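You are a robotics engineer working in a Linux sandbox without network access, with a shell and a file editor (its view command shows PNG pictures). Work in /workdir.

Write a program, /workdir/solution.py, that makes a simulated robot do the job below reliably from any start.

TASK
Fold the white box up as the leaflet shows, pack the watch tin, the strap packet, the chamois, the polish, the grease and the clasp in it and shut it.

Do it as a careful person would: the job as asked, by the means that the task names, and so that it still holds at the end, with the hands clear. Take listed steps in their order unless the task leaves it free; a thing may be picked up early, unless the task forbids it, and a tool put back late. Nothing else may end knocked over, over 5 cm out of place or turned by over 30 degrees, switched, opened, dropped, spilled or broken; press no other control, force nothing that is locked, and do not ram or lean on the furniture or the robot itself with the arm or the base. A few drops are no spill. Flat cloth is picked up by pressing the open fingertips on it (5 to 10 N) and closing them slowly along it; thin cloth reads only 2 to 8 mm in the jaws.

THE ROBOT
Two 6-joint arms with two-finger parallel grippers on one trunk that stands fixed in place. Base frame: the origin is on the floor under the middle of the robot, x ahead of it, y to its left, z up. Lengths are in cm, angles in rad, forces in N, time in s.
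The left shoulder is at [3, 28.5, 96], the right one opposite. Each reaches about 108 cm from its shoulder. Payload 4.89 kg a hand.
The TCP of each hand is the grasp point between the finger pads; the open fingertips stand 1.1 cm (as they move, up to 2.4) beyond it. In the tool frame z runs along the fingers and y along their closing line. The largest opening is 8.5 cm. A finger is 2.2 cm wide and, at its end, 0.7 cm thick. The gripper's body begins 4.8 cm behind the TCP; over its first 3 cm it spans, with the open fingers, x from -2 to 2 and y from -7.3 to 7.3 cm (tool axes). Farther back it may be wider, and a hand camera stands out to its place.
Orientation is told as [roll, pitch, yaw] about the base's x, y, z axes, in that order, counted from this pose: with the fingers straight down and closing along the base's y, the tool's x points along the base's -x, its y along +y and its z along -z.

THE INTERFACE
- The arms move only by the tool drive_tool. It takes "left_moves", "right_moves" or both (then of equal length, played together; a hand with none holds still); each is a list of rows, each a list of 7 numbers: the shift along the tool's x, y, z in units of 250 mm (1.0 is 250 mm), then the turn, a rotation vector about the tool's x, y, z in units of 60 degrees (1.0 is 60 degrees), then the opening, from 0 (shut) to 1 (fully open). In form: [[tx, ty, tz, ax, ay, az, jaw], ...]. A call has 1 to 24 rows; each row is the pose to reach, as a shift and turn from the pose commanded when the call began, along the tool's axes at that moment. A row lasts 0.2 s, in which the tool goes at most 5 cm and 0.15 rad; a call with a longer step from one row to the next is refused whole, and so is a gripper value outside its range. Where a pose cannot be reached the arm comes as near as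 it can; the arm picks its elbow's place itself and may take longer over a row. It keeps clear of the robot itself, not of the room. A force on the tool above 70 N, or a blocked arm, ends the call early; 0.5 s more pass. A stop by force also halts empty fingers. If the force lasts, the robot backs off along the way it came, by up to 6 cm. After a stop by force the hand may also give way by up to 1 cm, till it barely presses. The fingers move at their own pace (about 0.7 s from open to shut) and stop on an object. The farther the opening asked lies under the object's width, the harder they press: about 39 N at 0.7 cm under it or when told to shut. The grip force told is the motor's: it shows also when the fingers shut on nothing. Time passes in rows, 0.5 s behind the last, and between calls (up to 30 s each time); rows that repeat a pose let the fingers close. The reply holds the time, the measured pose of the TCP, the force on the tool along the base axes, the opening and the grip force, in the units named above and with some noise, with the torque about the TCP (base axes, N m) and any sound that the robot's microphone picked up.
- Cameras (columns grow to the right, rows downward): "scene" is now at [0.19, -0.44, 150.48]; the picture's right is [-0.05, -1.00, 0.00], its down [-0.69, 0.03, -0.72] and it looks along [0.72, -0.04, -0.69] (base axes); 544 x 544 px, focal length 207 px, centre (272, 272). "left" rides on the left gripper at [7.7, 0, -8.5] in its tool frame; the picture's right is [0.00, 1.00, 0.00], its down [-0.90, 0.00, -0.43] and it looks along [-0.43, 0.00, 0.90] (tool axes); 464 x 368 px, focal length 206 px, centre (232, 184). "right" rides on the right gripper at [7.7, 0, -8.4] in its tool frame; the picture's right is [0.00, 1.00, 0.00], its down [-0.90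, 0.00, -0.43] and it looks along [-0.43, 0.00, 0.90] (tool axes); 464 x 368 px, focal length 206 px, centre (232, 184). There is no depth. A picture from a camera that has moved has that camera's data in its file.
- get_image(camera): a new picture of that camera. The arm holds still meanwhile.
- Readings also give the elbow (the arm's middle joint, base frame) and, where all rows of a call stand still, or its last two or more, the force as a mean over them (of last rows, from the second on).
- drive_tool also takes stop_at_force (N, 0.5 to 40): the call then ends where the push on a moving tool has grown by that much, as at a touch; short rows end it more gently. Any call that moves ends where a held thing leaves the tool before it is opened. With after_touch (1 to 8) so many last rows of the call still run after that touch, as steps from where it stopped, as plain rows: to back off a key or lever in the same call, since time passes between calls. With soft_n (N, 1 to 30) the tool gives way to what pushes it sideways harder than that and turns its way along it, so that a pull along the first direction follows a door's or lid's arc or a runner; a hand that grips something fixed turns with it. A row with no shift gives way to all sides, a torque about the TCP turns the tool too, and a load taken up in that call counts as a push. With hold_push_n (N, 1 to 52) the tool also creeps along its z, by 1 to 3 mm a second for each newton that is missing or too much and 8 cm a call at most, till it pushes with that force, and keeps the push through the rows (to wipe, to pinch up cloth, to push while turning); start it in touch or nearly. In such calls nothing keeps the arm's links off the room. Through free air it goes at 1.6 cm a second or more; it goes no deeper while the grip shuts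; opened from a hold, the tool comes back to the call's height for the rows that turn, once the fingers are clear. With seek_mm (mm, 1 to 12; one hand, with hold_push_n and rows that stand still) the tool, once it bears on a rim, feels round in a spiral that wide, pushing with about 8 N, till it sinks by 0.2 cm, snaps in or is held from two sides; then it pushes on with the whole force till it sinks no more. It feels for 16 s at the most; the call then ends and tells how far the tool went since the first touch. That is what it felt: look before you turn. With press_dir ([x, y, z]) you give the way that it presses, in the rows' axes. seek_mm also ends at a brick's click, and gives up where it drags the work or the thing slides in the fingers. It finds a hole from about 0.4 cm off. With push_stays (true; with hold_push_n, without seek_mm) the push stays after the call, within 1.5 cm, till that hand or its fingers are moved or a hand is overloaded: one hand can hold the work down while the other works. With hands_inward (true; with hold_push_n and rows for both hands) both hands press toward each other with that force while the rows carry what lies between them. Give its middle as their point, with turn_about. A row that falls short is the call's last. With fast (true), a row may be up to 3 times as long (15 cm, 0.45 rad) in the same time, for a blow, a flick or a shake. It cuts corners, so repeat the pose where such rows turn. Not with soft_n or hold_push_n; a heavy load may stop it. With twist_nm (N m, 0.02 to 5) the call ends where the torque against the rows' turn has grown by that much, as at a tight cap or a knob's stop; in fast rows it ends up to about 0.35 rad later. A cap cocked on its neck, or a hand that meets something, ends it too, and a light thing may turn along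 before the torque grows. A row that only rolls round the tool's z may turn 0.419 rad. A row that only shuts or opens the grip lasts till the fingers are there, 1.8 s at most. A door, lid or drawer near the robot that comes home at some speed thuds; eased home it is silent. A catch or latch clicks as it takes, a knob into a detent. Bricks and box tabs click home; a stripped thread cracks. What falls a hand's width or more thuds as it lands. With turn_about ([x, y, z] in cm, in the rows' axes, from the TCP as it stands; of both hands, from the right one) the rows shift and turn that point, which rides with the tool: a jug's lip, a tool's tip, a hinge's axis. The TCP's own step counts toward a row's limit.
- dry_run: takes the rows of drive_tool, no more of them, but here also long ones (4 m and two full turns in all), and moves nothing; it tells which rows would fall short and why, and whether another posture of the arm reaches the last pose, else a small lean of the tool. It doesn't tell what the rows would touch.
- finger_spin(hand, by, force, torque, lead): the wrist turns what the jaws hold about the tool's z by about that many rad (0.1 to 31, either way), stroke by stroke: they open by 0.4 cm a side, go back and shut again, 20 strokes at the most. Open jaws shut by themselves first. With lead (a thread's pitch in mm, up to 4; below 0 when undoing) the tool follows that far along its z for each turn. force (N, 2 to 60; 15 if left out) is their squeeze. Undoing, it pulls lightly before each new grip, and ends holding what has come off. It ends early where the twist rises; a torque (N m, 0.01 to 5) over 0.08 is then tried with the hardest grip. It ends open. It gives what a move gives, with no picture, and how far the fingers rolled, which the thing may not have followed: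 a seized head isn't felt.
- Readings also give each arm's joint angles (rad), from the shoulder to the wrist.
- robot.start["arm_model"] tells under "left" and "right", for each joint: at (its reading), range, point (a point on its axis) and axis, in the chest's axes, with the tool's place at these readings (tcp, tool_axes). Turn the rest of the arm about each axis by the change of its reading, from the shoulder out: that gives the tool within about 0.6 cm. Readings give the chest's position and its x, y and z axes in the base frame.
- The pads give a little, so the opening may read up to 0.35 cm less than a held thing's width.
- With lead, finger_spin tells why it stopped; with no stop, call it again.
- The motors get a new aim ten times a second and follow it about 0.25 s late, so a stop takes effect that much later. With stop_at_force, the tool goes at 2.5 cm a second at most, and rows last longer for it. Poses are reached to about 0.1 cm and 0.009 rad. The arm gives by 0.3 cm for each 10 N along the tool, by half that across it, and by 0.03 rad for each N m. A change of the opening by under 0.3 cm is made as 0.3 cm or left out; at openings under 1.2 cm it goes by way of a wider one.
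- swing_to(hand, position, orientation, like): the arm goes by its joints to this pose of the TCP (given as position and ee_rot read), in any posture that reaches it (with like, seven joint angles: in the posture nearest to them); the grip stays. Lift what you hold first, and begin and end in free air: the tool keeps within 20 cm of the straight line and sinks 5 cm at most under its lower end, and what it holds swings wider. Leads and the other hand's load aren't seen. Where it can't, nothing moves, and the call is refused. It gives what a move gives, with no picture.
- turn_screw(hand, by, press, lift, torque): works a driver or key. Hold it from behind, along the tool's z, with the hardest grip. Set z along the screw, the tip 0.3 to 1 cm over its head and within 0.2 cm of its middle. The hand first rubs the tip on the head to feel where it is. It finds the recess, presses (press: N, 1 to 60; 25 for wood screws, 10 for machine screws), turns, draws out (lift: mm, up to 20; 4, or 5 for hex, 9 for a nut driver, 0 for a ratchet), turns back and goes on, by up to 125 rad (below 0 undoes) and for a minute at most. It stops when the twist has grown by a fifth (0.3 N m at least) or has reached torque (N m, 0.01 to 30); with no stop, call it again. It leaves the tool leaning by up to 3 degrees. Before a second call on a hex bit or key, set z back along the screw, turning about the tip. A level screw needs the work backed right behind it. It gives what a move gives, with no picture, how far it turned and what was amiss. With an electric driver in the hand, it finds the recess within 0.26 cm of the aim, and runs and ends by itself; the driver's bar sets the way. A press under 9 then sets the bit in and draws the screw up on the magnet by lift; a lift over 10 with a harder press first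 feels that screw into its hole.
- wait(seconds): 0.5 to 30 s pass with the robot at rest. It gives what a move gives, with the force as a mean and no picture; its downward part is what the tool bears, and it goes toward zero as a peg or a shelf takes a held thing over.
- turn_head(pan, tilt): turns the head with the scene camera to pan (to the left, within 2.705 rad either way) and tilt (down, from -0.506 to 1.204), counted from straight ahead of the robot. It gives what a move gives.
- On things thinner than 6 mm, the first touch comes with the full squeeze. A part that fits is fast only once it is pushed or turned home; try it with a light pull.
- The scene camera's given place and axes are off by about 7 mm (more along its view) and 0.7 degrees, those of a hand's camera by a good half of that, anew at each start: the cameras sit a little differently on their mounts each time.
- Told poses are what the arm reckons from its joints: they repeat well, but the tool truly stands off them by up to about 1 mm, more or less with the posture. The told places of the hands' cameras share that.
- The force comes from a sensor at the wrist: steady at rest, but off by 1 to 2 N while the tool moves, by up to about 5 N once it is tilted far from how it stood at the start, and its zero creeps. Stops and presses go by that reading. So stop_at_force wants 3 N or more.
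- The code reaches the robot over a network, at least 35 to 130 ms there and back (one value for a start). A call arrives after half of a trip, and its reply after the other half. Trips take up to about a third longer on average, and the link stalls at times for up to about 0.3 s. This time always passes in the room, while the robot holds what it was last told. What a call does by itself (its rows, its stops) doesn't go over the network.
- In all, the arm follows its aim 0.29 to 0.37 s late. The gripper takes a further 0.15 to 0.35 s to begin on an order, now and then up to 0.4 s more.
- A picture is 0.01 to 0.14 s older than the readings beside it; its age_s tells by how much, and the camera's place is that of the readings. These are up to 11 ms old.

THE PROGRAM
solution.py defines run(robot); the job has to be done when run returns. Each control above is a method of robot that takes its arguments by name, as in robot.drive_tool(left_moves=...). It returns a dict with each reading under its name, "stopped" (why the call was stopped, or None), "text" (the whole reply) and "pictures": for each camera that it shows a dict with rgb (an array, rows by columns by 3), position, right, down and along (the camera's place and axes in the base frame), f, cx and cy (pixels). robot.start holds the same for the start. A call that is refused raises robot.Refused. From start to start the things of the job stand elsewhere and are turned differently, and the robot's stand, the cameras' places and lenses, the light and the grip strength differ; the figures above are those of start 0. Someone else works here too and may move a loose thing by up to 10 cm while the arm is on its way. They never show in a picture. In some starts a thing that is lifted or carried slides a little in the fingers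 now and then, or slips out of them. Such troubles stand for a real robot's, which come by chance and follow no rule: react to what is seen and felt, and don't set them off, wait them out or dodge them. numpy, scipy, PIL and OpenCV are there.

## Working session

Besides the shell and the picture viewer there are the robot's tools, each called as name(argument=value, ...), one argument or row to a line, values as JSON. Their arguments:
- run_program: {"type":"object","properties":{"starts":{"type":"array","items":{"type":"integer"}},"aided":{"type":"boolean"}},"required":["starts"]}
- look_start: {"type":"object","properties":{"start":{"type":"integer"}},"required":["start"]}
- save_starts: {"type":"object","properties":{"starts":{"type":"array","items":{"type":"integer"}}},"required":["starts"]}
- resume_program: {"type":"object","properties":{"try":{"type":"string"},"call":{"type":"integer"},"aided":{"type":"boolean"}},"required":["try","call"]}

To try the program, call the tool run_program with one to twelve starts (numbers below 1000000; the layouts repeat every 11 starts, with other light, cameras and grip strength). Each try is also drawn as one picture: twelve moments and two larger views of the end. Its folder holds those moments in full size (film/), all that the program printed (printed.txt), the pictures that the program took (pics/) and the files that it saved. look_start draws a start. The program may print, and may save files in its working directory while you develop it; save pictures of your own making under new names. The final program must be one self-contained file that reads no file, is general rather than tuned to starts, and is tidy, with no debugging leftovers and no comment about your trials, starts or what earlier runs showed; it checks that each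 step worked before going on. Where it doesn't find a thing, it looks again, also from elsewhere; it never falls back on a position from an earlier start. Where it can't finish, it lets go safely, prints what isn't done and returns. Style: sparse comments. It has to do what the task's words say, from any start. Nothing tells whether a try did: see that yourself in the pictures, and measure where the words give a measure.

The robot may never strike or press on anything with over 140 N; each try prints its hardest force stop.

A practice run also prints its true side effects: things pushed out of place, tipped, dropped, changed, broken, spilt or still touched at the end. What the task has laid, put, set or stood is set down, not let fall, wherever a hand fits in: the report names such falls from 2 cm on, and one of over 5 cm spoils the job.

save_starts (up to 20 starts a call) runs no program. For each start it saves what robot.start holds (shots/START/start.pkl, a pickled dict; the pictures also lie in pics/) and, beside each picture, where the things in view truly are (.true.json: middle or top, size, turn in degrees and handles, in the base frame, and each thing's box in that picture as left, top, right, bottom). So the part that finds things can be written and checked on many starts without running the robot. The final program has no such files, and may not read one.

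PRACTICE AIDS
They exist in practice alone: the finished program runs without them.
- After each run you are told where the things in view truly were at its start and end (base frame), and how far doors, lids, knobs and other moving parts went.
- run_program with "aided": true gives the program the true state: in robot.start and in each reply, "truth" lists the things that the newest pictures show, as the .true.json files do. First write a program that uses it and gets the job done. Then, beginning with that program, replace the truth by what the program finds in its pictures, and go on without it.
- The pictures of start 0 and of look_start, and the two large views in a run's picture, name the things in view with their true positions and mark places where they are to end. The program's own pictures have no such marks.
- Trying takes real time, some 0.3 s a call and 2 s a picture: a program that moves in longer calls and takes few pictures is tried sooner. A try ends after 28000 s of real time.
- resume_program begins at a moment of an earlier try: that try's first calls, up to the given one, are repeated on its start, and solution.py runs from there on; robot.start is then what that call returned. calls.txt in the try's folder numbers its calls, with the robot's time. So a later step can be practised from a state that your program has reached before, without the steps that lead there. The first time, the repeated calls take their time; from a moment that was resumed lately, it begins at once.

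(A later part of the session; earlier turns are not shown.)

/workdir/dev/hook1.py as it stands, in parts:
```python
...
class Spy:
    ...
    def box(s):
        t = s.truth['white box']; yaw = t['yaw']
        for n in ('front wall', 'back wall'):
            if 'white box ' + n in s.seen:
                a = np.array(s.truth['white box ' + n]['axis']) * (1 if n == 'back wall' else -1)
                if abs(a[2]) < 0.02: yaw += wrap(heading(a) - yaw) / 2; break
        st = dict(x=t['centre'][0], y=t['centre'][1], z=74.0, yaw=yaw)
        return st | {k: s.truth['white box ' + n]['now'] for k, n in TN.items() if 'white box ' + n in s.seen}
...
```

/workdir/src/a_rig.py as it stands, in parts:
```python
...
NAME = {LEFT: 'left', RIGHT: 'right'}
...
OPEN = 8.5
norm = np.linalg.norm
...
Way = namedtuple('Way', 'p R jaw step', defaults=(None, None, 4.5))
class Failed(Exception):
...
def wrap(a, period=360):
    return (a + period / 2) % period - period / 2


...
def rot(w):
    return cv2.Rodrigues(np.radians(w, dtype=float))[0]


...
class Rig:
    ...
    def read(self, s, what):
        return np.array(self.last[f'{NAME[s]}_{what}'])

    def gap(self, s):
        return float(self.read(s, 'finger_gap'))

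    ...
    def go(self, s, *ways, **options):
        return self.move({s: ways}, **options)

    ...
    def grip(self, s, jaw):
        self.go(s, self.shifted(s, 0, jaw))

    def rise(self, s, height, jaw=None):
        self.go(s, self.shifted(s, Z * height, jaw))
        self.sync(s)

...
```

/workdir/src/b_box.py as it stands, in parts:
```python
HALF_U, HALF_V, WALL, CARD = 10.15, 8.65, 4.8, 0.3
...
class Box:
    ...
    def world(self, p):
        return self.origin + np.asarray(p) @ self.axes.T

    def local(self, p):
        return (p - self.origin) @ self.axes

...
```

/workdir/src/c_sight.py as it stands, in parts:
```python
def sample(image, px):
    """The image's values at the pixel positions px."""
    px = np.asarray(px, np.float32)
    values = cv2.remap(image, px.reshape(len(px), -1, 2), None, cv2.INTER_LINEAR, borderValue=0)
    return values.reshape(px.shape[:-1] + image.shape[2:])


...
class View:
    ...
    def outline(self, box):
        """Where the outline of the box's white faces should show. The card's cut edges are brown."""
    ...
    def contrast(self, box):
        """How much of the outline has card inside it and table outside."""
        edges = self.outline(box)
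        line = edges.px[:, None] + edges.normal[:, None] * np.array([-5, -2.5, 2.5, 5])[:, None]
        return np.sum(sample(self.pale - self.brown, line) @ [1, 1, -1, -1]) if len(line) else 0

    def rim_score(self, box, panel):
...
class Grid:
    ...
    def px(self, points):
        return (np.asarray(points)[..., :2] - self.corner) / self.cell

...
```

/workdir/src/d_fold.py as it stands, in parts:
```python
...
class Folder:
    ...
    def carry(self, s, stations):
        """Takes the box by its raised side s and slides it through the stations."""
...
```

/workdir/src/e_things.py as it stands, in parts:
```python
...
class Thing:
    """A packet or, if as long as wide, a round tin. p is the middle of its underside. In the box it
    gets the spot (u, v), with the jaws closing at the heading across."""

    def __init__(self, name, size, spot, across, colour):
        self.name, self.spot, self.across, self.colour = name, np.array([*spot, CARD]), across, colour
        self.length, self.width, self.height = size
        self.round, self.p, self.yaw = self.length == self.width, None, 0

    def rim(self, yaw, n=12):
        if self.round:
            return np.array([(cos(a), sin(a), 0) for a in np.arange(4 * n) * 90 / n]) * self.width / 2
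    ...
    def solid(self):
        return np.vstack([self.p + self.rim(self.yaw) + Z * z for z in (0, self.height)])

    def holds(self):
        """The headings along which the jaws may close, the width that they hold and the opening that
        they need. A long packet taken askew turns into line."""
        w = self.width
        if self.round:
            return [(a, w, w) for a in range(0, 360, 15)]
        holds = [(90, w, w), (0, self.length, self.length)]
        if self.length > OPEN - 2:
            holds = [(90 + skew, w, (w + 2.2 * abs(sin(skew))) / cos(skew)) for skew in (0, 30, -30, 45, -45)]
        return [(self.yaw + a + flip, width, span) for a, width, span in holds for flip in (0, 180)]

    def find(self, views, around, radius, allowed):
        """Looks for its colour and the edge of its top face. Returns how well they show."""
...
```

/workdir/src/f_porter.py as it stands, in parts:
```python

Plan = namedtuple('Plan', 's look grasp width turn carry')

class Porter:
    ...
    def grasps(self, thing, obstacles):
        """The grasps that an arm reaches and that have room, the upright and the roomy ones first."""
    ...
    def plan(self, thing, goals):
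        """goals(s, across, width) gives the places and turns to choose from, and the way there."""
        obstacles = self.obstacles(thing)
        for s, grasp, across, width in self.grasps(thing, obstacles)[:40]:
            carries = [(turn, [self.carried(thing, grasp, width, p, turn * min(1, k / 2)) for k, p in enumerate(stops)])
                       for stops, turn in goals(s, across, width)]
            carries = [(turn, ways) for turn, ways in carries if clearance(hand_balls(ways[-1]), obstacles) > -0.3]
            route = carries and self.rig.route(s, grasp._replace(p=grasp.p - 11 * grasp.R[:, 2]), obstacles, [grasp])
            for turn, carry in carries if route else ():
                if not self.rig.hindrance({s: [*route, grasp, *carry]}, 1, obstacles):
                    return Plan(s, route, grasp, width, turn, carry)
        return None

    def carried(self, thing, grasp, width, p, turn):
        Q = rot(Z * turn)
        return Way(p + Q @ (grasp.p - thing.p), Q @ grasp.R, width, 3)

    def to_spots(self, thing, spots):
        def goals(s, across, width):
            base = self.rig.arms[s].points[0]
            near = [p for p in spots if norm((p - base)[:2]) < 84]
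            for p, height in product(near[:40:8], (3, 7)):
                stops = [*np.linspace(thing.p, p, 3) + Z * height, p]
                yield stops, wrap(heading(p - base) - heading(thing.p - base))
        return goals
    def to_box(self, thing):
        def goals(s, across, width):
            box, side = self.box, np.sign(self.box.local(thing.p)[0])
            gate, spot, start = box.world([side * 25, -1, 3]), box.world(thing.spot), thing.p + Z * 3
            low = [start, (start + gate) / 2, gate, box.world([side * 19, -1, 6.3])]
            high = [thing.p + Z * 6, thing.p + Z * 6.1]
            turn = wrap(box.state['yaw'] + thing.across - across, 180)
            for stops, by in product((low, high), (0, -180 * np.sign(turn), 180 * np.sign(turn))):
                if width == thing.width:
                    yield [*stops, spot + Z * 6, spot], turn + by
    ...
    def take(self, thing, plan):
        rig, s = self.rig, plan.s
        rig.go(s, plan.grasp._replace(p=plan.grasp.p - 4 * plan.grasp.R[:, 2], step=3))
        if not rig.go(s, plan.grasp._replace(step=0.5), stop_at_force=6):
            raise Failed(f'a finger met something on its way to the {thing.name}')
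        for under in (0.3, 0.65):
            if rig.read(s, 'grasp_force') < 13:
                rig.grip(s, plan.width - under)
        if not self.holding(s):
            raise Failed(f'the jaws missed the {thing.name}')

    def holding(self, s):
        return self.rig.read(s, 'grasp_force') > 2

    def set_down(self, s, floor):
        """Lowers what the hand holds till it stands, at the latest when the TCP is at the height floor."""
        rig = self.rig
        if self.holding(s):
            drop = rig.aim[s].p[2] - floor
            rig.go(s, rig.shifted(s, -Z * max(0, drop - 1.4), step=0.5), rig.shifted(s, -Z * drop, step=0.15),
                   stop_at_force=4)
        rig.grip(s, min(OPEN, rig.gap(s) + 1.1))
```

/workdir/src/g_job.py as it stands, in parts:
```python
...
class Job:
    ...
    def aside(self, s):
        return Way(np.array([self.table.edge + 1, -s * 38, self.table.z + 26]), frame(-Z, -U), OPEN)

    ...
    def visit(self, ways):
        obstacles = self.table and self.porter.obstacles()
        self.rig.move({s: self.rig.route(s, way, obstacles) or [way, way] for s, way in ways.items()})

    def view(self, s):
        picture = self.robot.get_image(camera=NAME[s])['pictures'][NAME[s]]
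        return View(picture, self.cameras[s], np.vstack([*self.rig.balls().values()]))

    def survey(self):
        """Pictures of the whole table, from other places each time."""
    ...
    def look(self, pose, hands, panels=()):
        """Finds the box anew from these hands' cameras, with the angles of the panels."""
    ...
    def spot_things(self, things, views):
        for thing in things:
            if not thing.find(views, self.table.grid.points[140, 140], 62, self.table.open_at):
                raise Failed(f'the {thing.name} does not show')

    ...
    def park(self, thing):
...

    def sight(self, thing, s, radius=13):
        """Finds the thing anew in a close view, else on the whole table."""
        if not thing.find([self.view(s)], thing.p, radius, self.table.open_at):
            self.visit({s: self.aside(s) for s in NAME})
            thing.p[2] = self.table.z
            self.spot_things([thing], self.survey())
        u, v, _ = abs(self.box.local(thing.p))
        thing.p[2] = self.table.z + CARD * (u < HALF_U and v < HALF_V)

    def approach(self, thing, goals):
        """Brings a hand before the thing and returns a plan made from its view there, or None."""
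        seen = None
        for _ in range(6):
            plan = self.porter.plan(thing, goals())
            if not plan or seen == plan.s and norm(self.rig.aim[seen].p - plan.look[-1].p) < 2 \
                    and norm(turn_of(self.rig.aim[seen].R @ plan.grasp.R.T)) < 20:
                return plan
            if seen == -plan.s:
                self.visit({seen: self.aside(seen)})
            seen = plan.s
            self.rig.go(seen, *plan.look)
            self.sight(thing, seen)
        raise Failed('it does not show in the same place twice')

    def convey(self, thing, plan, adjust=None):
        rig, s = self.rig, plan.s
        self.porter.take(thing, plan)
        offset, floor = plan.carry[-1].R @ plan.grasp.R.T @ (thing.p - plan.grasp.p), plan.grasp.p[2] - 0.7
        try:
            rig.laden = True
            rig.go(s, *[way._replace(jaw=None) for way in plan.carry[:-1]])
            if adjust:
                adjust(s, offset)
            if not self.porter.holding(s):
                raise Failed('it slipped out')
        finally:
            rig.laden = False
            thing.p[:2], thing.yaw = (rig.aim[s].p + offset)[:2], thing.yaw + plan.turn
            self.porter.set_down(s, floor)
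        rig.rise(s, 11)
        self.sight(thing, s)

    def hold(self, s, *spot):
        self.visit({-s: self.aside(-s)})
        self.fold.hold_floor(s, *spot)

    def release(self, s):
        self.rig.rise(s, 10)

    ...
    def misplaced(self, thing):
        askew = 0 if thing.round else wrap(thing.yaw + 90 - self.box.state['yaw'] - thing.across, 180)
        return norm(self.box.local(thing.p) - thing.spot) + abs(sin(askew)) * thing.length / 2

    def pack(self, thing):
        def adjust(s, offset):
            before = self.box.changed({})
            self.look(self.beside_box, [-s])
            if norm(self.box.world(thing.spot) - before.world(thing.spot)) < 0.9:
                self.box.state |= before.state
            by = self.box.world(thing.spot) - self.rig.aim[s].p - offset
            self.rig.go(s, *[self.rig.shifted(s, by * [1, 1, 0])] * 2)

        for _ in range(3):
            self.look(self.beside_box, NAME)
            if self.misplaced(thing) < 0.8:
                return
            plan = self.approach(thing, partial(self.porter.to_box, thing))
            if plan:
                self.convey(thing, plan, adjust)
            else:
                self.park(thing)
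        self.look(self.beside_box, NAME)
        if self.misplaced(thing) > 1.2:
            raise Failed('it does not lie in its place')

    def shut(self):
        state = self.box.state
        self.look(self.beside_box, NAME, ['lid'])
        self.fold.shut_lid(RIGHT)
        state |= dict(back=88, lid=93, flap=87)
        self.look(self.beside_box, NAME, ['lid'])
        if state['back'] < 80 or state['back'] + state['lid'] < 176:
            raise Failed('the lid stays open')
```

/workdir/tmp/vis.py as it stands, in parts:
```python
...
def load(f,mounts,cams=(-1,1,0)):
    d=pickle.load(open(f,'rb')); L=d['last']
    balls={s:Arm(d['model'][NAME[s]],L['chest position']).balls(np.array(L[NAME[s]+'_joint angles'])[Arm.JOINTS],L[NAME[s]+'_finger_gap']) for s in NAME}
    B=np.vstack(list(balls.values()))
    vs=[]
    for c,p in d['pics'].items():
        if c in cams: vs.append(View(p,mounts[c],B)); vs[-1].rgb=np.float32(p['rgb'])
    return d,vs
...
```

View /workdir/tmp/m.png

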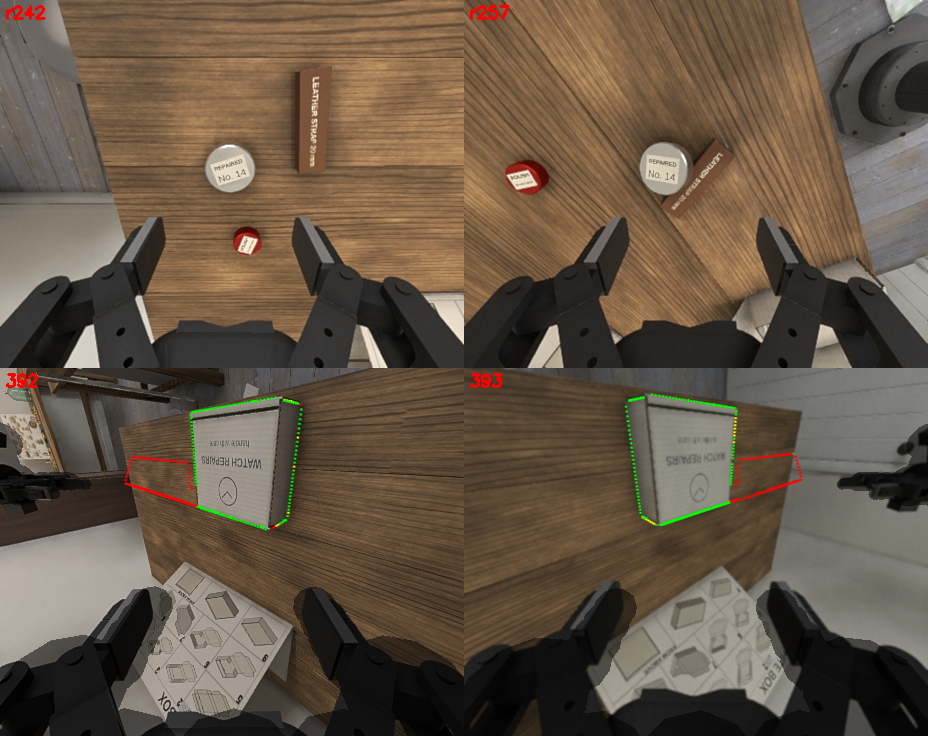

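```bash
cd /workdir; cat > tmp/ed.py <<'E'
def sub(f,a,b):
    f='/workdir/'+f; s=open(f).read(); assert s.count(a)==1,(f,a,s.count(a)); open(f,'w').write(s.replace(a,b))
E
python3 - <<'E'
import sys; sys.path.insert(0,'/workdir/tmp')
from ed import sub
sub('src/c_sight.py','''        """How much of the outline has card inside it and table outside."""
        edges = self.outline(box)
        line = edges.px[:, None] + edges.normal[:, None] * np.array([-5, -2.5, 2.5, 5])[:, None]
        return np.sum(sample(self.pale - self.brown, line) @ [1, 1, -1, -1]) if len(line) else 0
''','''        """How much of the outline has card inside it and table outside, less that which has table inside."""
        edges = self.outline(box)
        if len(edges.px) < 2:
            return 0
        line = edges.px[:, None] + edges.normal[:, None] * np.array([-5, -2.5, 2.5, 5])[:, None]
        return np.sum(sample(self.pale, line) @ [1, 1, -1, -1] + sample(self.brown, line) @ [-2.5, -1.5, 1, 1])
''')
sub('src/e_things.py','''    gets the spot (u, v), with the jaws closing at the heading across."""
''','''    gets the spot (u, v), with the jaws closing at the heading across. mishaps lists the headings of
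    the grasps that went wrong."""
''')
sub('src/e_things.py',"self.round, self.p, self.yaw = self.length == self.width, None, 0","self.round, self.p, self.yaw, self.mishaps = self.length == self.width, None, 0, []")
sub('src/e_things.py','''            return [(a, w, w) for a in range(0, 360, 15)]
''','''            return [(a, w, w) for a in range(0, 360, 15) if all(abs(wrap(a - b, 180)) > 20 for b in self.mishaps[-2:])]
''')
sub('src/e_things.py','''    def holds(self):
''','''    def covers(self, p):
        along, across, _ = abs((p - self.p) @ rot(Z * self.yaw))
        return along < self.length / 2 - 0.2 and across < self.width / 2 - 0.2

    def holds(self):
''')
sub('src/f_porter.py',"Plan = namedtuple('Plan', 's look grasp width turn carry')","Plan = namedtuple('Plan', 's look grasp across width turn carry')")
sub('src/f_porter.py','''        """goals(s, across, width) gives the places and turns to choose from, and the way there."""
        obstacles = self.obstacles(thing)
        for s, grasp, across, width in self.grasps(thing, obstacles)[:40]:
            carries = [(turn, [self.carried(thing, grasp, width, p, turn * min(1, k / 2)) for k, p in enumerate(stops)])
                       for stops, turn in goals(s, across, width)]
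''','''        """goals(s, across, width) gives the stops and turns of the carries to choose from."""
        obstacles = self.obstacles(thing)
        for s, grasp, across, width in self.grasps(thing, obstacles)[:40]:
            carries = [(turn, self.carry(thing, grasp, width, stops, turn, obstacles))
                       for stops, turn in goals(s, across, width)]
''')
sub('src/f_porter.py',"Plan(s, route, grasp, width, turn, carry)","Plan(s, route, grasp, across, width, turn, carry)")
sub('src/f_porter.py','''    def carried(self, thing, grasp, width, p, turn):
        Q = rot(Z * turn)
        return Way(p + Q @ (grasp.p - thing.p), Q @ grasp.R, width, 3)
''','''    def carry(self, thing, grasp, width, stops, turn, obstacles):
        """The waypoints that take the thing through the stops. Its first leg goes round other things."""
        start, end, table = *stops[:2], self.rig.table

        def risk(via):
            shadow = np.vstack([np.linspace(start, via, 8), np.linspace(via, end, 8)]) * [1, 1, 0] + Z * (table.z + 1)
            near = np.maximum(0, thing.width / 2 + 3 - obstacles.query(shadow)[0])
            return near.sum() + norm(via - start) + 100 * (not table.holds(via, 5))

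        via = min(((start + end) / 2 + f * np.cross(Z, end - start) for f in (0, 0.2, -0.2, 0.4, -0.4)), key=risk)
        turns = [rot(Z * turn * min(1, k / 2)) for k in range(len(stops) + 1)]
        return [Way(p + Q @ (grasp.p - thing.p), Q @ grasp.R, width, 3)
                for p, Q in zip([start, via, *stops[1:]], turns)]
''')
sub('src/f_porter.py','''                stops = [*np.linspace(thing.p, p, 3) + Z * height, p]
                yield stops, wrap''','''                yield [thing.p + Z * height, p + Z * height, p], wrap''')
sub('src/f_porter.py','''            gate, spot, start = box.world([side * 25, -1, 3]), box.world(thing.spot), thing.p + Z * 3
            low = [start, (start + gate) / 2, gate, box.world([side * 19, -1, 6.3])]
            high = [thing.p + Z * 6, thing.p + Z * 6.1]
''','''            spot = box.world(thing.spot)
            low = [thing.p + Z * 3, box.world([side * 25, -1, 3]), box.world([side * 19, -1, 6.3])]
            high = [thing.p + Z * 6]
''')
sub('src/f_porter.py','''        for under in (0.3, 0.65):
            if rig.read(s, 'grasp_force') < 13:
                rig.grip(s, plan.width - under)
''','''        for jaw in np.arange(plan.width - 0.3, 0.9, -0.35):
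            if rig.read(s, 'grasp_force') < 13:
                rig.grip(s, jaw)
''')
s=open('/workdir/src/g_job.py').read()
a=s.index('    def sight(self'); b=s.index('    def approach(self')
s=s[:a]+'''    def sight(self, thing, s):
        """Finds the thing anew in a close view, else on the whole table, and after a mishap its neighbours too."""
        views, others = [self.view(s)], [other for other in self.things if other is not thing]
        if not thing.find(views, thing.p, 13, self.table.open_at):
            self.visit({s: self.aside(s) for s in NAME})
            views = self.survey()
            self.spot_things([thing], views)
        for other in others:
            if thing.mishaps and norm(other.p - thing.p) < 16:
                other.find(views, other.p, 10, self.table.open_at)
        tops = [other.p[2] + other.height for other in others if thing.mishaps and other.covers(thing.p)]
        thing.p[2] = max([self.table.z + CARD * self.inside(thing), *tops])

    def inside(self, thing):
        return (abs(self.box.local(thing.solid()))[:, :2] < (HALF_U + 0.6, HALF_V + 0.6)).all()

'''+s[b:]
a=s.index('    def convey(self'); b=s.index('    def hold(self')
s=s[:a]+'''    def convey(self, thing, plan, adjust=None):
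        """Takes the thing, carries it, sets it down and sees where it lies."""
        rig, s, trouble = self.rig, plan.s, None
        offset, floor = plan.grasp.R.T @ (thing.p - plan.grasp.p), plan.carry[-1].p[2] - 0.9
        try:
            self.porter.take(thing, plan)
            rig.laden = True
            rig.go(s, *[way._replace(jaw=None) for way in plan.carry[:-1]])
            if adjust:
                adjust(s, rig.aim[s].R @ offset)
            if not self.porter.holding(s):
                raise Failed('it slipped out of the fingers')
        except Failed as why:
            trouble = why
            thing.mishaps.append(plan.across)
        rig.laden = False
        thing.p[:2], thing.yaw = (rig.aim[s].p + rig.aim[s].R @ offset)[:2], thing.yaw + plan.turn
        self.porter.set_down(s, floor, plan.width)
        rig.rise(s, 11)
        self.sight(thing, s)
        if trouble:
            raise trouble

'''+s[b:]
a=s.index('        for _ in range(3):\n            self.look(self.beside_box, NAME)'); b=s.index('    def shut(self')
s=s[:a]+'''        for _ in range(3):
            self.look(self.beside_box, NAME)
            if self.misplaced(thing) < 0.8 or self.inside(thing) and len(thing.mishaps) > 2:
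                return
            plan = self.approach(thing, partial(self.porter.to_box, thing))
            if plan:
                self.convey(thing, plan, adjust)
            elif self.inside(thing):
                self.things.remove(thing)
                return
            else:
                self.park(thing)
        if not self.inside(thing):
            raise Failed('it does not lie in the box')

'''+s[b:]
open('/workdir/src/g_job.py','w').write(s)
sub('src/f_porter.py','def set_down(self, s, floor):','def set_down(self, s, floor, width):')
sub('src/f_porter.py','rig.grip(s, min(OPEN, rig.gap(s) + 1.1))','rig.grip(s, min(OPEN, max(rig.gap(s), width) + 1.1))')
sub('dev/d1.py','''    def sight(self, thing, s, radius=13):
        super().sight(thing, s, radius)''','''    def sight(self, thing, s):
        super().sight(thing, s)''')
E
grep -n "def set_down" -A10 src/f_porter.py; for d in runs/05[13]*; do grep -B60 "heard: click" $d/log.txt | grep "stopped\|look" | tail -1 | cut -c1-14 | tr '\n' ' '; grep -A1 "heard: click" $d/log.txt | tail -1 | cut -c1-14; done | head -0; python3 - <<'E'
import pickle,glob,numpy as np
for d in sorted(glob.glob('/workdir/runs/05[013]*')):
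    last={}; out=[]
    for m in pickle.load(open(d+'/meta.pkl','rb')):
        for k,t in m['truth'].items():
            if k in('watch tin','strap packet','chamois','polish','grease','clasp','white box') and 'centre' in t:
                p=np.array(t['centre'][:2])
                if k in last and np.linalg.norm(p-last[k])>1.5 and 'convey' not in m['by'] and k!='white box' and ('approach' in m['by'] or k not in m['tag']): out.append(f"{k[:5]} {np.linalg.norm(p-last[k]):.0f}cm@{m['n']}({m['tag'][:14]})")
                last[k]=p
    print(d[14:],out)
E
```

```text
98:    def set_down(self, s, floor, width):
99-        """Lowers what the hand holds till it stands, at the latest when the TCP is at the height floor."""
100-        rig = self.rig
101-        if self.holding(s):
102-            drop = rig.aim[s].p[2] - floor
103-            rig.go(s, rig.shifted(s, -Z * max(0, drop - 1.4), step=0.5), rig.shifted(s, -Z * drop, step=0.15),
104-                   stop_at_force=4)
105-        rig.grip(s, min(OPEN, max(rig.gap(s), width) + 1.1))
050_start3 []
051_start1 []
051_start10 ['watch 6cm@48(set the watch )', 'clasp 7cm@82(set the clasp )']
051_start6 []
051_start9 []
053_start110 []
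053_start112 []
053_start113 ['clasp 9cm@58(set the clasp )']
053_start114 ['strap 4cm@254(pack the watch)']
053_start115 []
053_start117 []
053_start118 []
053_start119 []
```

```bash
cd /workdir; ls; wc -l src/*; cat mk.sh; cat src/a_rig.py src/b_box.py
```

```text
dev
mk.sh
pics
runs
shots
solution.py
src
start0
tmp
  266 src/a_rig.py
   87 src/b_box.py
  249 src/c_sight.py
  324 src/d_fold.py
  110 src/e_things.py
  105 src/f_porter.py
  382 src/g_job.py
    4 src/z_run.txt
 1527 total
#!/bin/sh
cd /workdir; cat src/*.py dev/hook1.py "$@" > solution.py
"""Folds the white mailer box, packs six things into it and shuts the lid.

Lengths are in cm and angles in degrees. A side s is -1 for left and 1 for right. The box frame has
its origin on the table under the box's floor, u along the back hinge and v toward the lid.
"""
from collections import namedtuple
from contextlib import suppress
from functools import partial
from itertools import product

import cv2
import numpy as np
from scipy.spatial import KDTree
from scipy.spatial.transform import Rotation

LEFT, RIGHT = -1, 1
NAME = {LEFT: 'left', RIGHT: 'right'}
U, V, Z = np.eye(3)
OPEN = 8.5
norm = np.linalg.norm

# A waypoint of the TCP; step is the way per row. R or jaw None leaves it as it is.
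Way = namedtuple('Way', 'p R jaw step', defaults=(None, None, 4.5))


class Failed(Exception):
    pass


def sin(a):
    return np.sin(np.radians(a))


def cos(a):
    return np.cos(np.radians(a))


def heading(d):
    return np.degrees(np.arctan2(d[1], d[0]))


def wrap(a, period=360):
    return (a + period / 2) % period - period / 2


def unit(d):
    return d / norm(d)


def rot(w):
    return cv2.Rodrigues(np.radians(w, dtype=float))[0]


def turn_of(R):
    return Rotation.from_matrix(R).as_rotvec(degrees=True)


def frame(z, x):
    z = unit(z)
    x = unit(x - z * (x @ z))
    return np.column_stack([x, np.cross(z, x), z])


def finger_length(jaw):
    """How far the fingertips stand beyond the TCP."""
    return np.sqrt(5.75 ** 2 - (jaw / 2 - 0.57) ** 2) - 3.3


def tip_at(p, R, jaw=0, step=4.5, edge=0):
    """The waypoint that puts the fingertips' middle, or their edge at tool x = edge, on p."""
    return Way(p - R @ [edge, 0, finger_length(jaw)], R, jaw, step)


def eye_at(place, target, up=-U, jaw=OPEN):
    """The waypoint from which the hand's camera sees the target clear of the fingers."""
    R = frame(target - place, up) @ rot(13.5 * V)
    return Way(place - R @ [7.7, 0, -8.5], R, jaw)


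def hand_balls(way):
    tip, half = finger_length(way.jaw), way.jaw / 2
    rods = [([0, 0, -26.7], [0, 0, -10.5], 4, 6), ([7.7, 0, -10], [4, 0, -12], 3, 2), ([0, -3, -7], [0, 3, -7], 2.1, 3)]
    for k in (-1, 1):
        rods += [([0, k * (half + 0.2), tip - 0.8], [0, k * (half + 0.4), tip - 4], 1.1, 4),
                 ([0, k * (half + 1.6), tip - 5.3], [0, k * (4.2 + 0.14 * way.jaw), -6.6], 1.9, 3)]
    return np.vstack([np.linspace([*way.p + way.R @ a, r], [*way.p + way.R @ b, r], n) for a, b, r, n in rods])


def clearance(balls, obstacles):
    return np.min(obstacles.query(balls[:, :3])[0] - balls[:, 3])


class Arm:
    JOINTS = [0, 1, 3, 4, 5, 6]
    LINK_BALLS = 31

    def __init__(self, model, chest):
        self.axes = np.array([unit(np.array(model['axis'][k])) for k in self.JOINTS])
        self.points = np.array(model['point'])[self.JOINTS] + chest
        self.zero = np.array(model['at'])[self.JOINTS]
        self.limits = np.array(model['range'])[self.JOINTS].T
        self.tcp = np.add(model['tcp'], chest)
        self.tool = Rotation.from_matrix(np.transpose(model['tool_axes'])).as_matrix()

    def forward(self, q):
        R, t, points, axes = np.eye(3), np.zeros(3), [], []
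        for axis, point, angle in zip(self.axes, self.points, q - self.zero):
            points.append(R @ point + t)
            axes.append(R @ axis)
            Q = rot(axis * np.degrees(angle))
            R, t = R @ Q, R @ (point - Q @ point) + t
        return R @ self.tcp + t, R @ self.tool, np.array(points), np.array(axes)

    def inverse(self, way, q):
        """The joint angles near q that reach the waypoint, or None."""
        for _ in range(40):
            p, R, points, axes = self.forward(q)
            miss = np.r_[way.p - p, 30 * np.radians(turn_of(way.R @ R.T))]
            if norm(miss) < 0.03:
                break
            J = np.vstack([np.cross(axes, p - points).T, 30 * axes.T])
            dq = np.linalg.solve(J.T @ J + 0.5 * np.eye(6), J.T @ miss)
            q = np.clip(q + dq * min(1, 0.3 / np.abs(dq).max()), *self.limits)
        return q if norm(miss) < 0.3 else None

    def balls(self, q, jaw):
        """Rows of (x, y, z, radius) that fill the links and then the hand."""
        p, R, (_, _, elbow, wrist1, wrist2, _), _ = self.forward(q)
        wrist3, side = p - R[:, 2] * 24.2, unit(wrist2 - wrist1)
        rods = [(elbow - side * 3, elbow + side * 15, 6.3, 4), (elbow, wrist1, 4.3, 9),
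                (wrist1 - side * 2, wrist2, 4.2, 5), (wrist2 - unit(wrist3 - wrist2) * 2.5, wrist3, 4.2, 5)]
        return np.vstack([*(np.linspace([*a, r], [*b, r], n) for a, b, r, n in rods), hand_balls(Way(p, R, jaw))])


class Rig:
    """Moves the arms along waypoints in the base frame, after checking the way."""

    def __init__(self, robot):
        self.robot, self.last, self.heard, self.table, self.laden = robot, robot.start, '', None, False
        self.arms = {s: Arm(self.last['arm_model'][NAME[s]], self.last['chest position']) for s in NAME}
        self.aim = {s: Way(*self.pose(s), min(OPEN, self.gap(s))) for s in NAME}

    def read(self, s, what):
        return np.array(self.last[f'{NAME[s]}_{what}'])

    def gap(self, s):
        return float(self.read(s, 'finger_gap'))

    def joints(self, s):
        return self.read(s, 'joint angles')[Arm.JOINTS]

    def pose(self, s):
        turn = Rotation.from_euler('xyz', self.read(s, 'ee_rot')).as_matrix()
        return self.read(s, 'position'), turn @ np.diag([-1.0, 1, -1])

    def tip(self, s):
        p, R = self.pose(s)
        return p + R[:, 2] * finger_length(self.gap(s))

    def sync(self, s):
        self.aim[s] = Way(*self.pose(s), self.aim[s].jaw)

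    def shifted(self, s, by, jaw=None, step=4.5):
        return Way(self.aim[s].p + by, None, jaw, step)

    def rows(self, s, ways):
        rows, old = [], self.aim[s]
        for way in ways:
            new = Way(way.p, old.R if way.R is None else way.R, old.jaw if way.jaw is None else way.jaw)
            turn = turn_of(new.R @ old.R.T)
            n = max(1, int(np.ceil(max(norm(new.p - old.p) / way.step, norm(turn) / 8) - 1e-6)))
            rows += [Way(old.p + (new.p - old.p) * f, rot(turn * f) @ old.R, new.jaw) for f in np.arange(1, n + 1) / n]
            old = new
        return rows

    def plan(self, paths):
        rows = {s: self.rows(s, ways) for s, ways in paths.items()}
        n = max(map(len, rows.values()))
        return {s: r + r[-1:] * (n - len(r)) for s, r in rows.items()}, n

    def balls(self):
        return {s: self.arms[s].balls(self.joints(s), self.gap(s)) for s in NAME}

    def hindrance(self, paths, room=-0.5, obstacles=None):
        """Why the arms cannot follow these paths, or None."""
        rows, n = self.plan(paths)
        q, balls = {s: self.joints(s) for s in NAME}, self.balls()
        for i in range(n):
            for s in rows:
                q[s] = self.arms[s].inverse(rows[s][i], q[s])
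                if q[s] is None:
                    return f'the {NAME[s]} arm does not reach there'
                balls[s] = self.arms[s].balls(q[s], rows[s][i].jaw)
                if self.table and self.table.height_over(balls[s][:Arm.LINK_BALLS]) < max(0, room):
                    return f'the {NAME[s]} arm would meet the table'
                if obstacles and clearance(balls[s], obstacles) < -0.5:
                    return f'something is in the way of the {NAME[s]} arm'
            a, b = balls[LEFT][:, None], balls[RIGHT][None]
            if (norm(a[..., :3] - b[..., :3], axis=2) - a[..., 3] - b[..., 3]).min() < room:
                return 'the arms would meet'
        return None

    def move(self, paths, **options):
        """Plays the hands' paths together. Returns False if a touch that was asked for ended them."""
        why = self.hindrance(paths)
        if why:
            raise Failed(why)
        rows, n = self.plan(paths)
        for i in range(0, n, 24):
            why = self.drive({s: r[i:i + 24] for s, r in rows.items()}, options)
            if why and 'left the tool' in why and not self.laden:
                done = min(i + max(1, int(why.split()[3]) - 1), n - 1)
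                return self.move({s: r[done:] for s, r in rows.items()}, **options)
            if why and 'as was asked' in why:
                return False
            if why:
                raise Failed(why)
        return True

    def drive(self, rows, options):
        moves = {}
        for s, part in rows.items():
            p, R = self.aim[s][:2]
            moves[NAME[s] + '_moves'] = [
                np.r_[R.T @ (row.p - p) / 25, turn_of(R.T @ row.R) / 60, np.clip(row.jaw / OPEN, 0, 1)].tolist()
                for row in part]
        try:
            self.last = self.robot.drive_tool(**moves, **options)
        except self.robot.Refused as refusal:
            raise Failed(str(refusal))
        self.heard += ''.join(line for line in self.last['text'].splitlines() if line.startswith('heard'))
        why = self.last['stopped']
        for s, part in rows.items():
            self.aim[s] = part[-1]
            p, R = self.pose(s)
            if 'hold_push_n' in options:
                give = R @ (R.T @ self.read(s, 'contact_force') * [0.015, 0.015, 0.03])
                self.aim[s] = Way(p - give, R, part[-1].jaw)
            elif why or norm(p - part[-1].p) > 2.5 or norm(turn_of(R.T @ part[-1].R)) > 5:
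                why = why or f'the {NAME[s]} hand fell short of its aim'
                self.sync(s)
        return why

    def go(self, s, *ways, **options):
        return self.move({s: ways}, **options)

    def route(self, s, way, obstacles, then=()):
        """Waypoints through free air to the way, or None. The wrist may have to turn the long way round."""
        here, turn = self.aim[s], turn_of(way.R @ self.aim[s].R.T)[2]
        detours = [[Way((here.p + way.p) / 2 + Z * lift, rot(Z * by) @ here.R, way.jaw)]
                   for lift in (3, 14) for by in (turn / 2, turn / 2 - np.sign(turn) * 180)]
        for detour in [[], *detours]:
            if not self.hindrance({s: [*detour, way, *then]}, 1, obstacles):
                return [*detour, way, way]
        return None

    def grip(self, s, jaw):
        self.go(s, self.shifted(s, 0, jaw))

    def rise(self, s, height, jaw=None):
        self.go(s, self.shifted(s, Z * height, jaw))
        self.sync(s)

    def press(self, s, force, rows=6, jaw=None, **options):
        options.setdefault('press_dir', (self.aim[s].R.T @ -Z).tolist())
        self.go(s, *[self.shifted(s, 0, jaw)] * rows, hold_push_n=force, **options)


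HALF_U, HALF_V, WALL, CARD = 10.15, 8.65, 4.8, 0.3
TOP, LID, FLAP = 0.72, 16.25, 4.3


def mirrored(*half):
    return [*half] + [(-u, v) for u, v in half[::-1]]


def blank_panels():
    """name: (parent, a point of the hinge, the way the panel runs from it, outline), all laid flat."""
    panels = {
        'floor': (None, (0, 0), (0, 1), mirrored((10.15, -8.68), (10.15, 8.68))),
        'front': ('floor', (0, -8.68), (0, -1), mirrored((10.3, -13.6), (10.3, -8.53))),
        'top': ('front', (0, -13.45), (0, -1), mirrored((9.87, -14.3), (9.87, -13.3))),
        'inner': ('top', (0, -14.15), (0, -1), mirrored((9.68, -18.83), (9.87, -14.15))),
        'back': ('floor', (0, 8.68), (0, 1), mirrored((10.3, 8.53), (10.3, 13.6))),
        'lid': ('back', (0, 13.45), (0, 1), mirrored((9.85, 13.3), (9.85, 29.89))),
        'flap': ('lid', (0, 29.74), (0, 1), mirrored((9.37, 29.59), (8.12, 33.85)))}
    tab = np.array([(3.85, -18.83), (7.45, -18.83), (7.45, -19.14), (3.85, -19.14)])
    side = np.array([(10.0, -8.47), (15.02, -8.47), (15.02, 8.47), (10.0, 8.47)])
    wing = np.array([(9.7, 13.9), (11.3, 14.7), (12.5, 16), (13.35, 17.6), (13.78, 19), (13.78, 27.58), (9.7, 29.25)])
    for s in NAME:
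        panels['tab', s] = ('inner', (0, -18.83), (0, -1), tab * (s, 1))
        panels['side', s] = ('floor', (s * 10.15, 0), (s, 0), side * (s, 1))
        panels['wing', s] = ('lid', (s * 9.7, 0), (s, 0), wing * (s, 1))
        for e, end in ((-1, 14.4), (1, 13.92)):
            ear = np.array([(10.4, 8.32), (14.83, 8.32), (14.83, end - 1.9), (13.82, end), (10.4, end)])
            panels['ear', s, e] = (('side', s), (0, e * 8.32), (0, e), ear * (s, e))
    return panels


PANELS = blank_panels()


class Box:
    """The box's place and the angles of its hinges, each named after the panel that it carries."""

    def __init__(self, x, y, z, yaw):
        self.state = dict.fromkeys(PANELS, 0.0) | dict(x=x, y=y, z=z, yaw=yaw)

    def changed(self, values):
        box = Box(0, 0, 0, 0)
        box.state = self.state | values
        return box

    @property
    def origin(self):
        return np.array([self.state[k] for k in 'xyz'])

    @property
    def axes(self):
        return rot(Z * self.state['yaw'])

    def world(self, p):
        return self.origin + np.asarray(p) @ self.axes.T

    def local(self, p):
        return (p - self.origin) @ self.axes

    def frame(self, z, x):
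        return self.axes @ frame(z, x)

    def at(self, p, R, jaw=0, step=4.5, edge=0):
        return tip_at(self.world(p), R, jaw, step, edge)

    def eye(self, place, target, up=-V):
        return eye_at(self.world(place), self.world(target), self.axes @ up)

    def placements(self):
        """The turns and shifts that take each panel from the flat blank to where it is."""
        placed = {}
        for name, (parent, hinge, runs, _) in PANELS.items():
            R, t = placed.get(parent) or (self.axes, self.origin)
            Q, hinge = rot(np.array([runs[1], -runs[0], 0]) * self.state[name]), np.array([*hinge, CARD / 2])
            placed[name] = R @ Q, t + R @ (hinge - Q @ hinge)
        return [np.array(column) for column in zip(*placed.values())]

    def locate(self, panels, points):
        R, t = self.placements()
        return np.einsum('kij,kj->ki', R[panels], points) + t[panels]

    def solids(self):
        """The corners of each panel."""
        return [np.array([(*p, z) for z in (0, CARD) for p in panel[3]]) @ R.T + t
                for panel, R, t in zip(PANELS.values(), *self.placements())]
```

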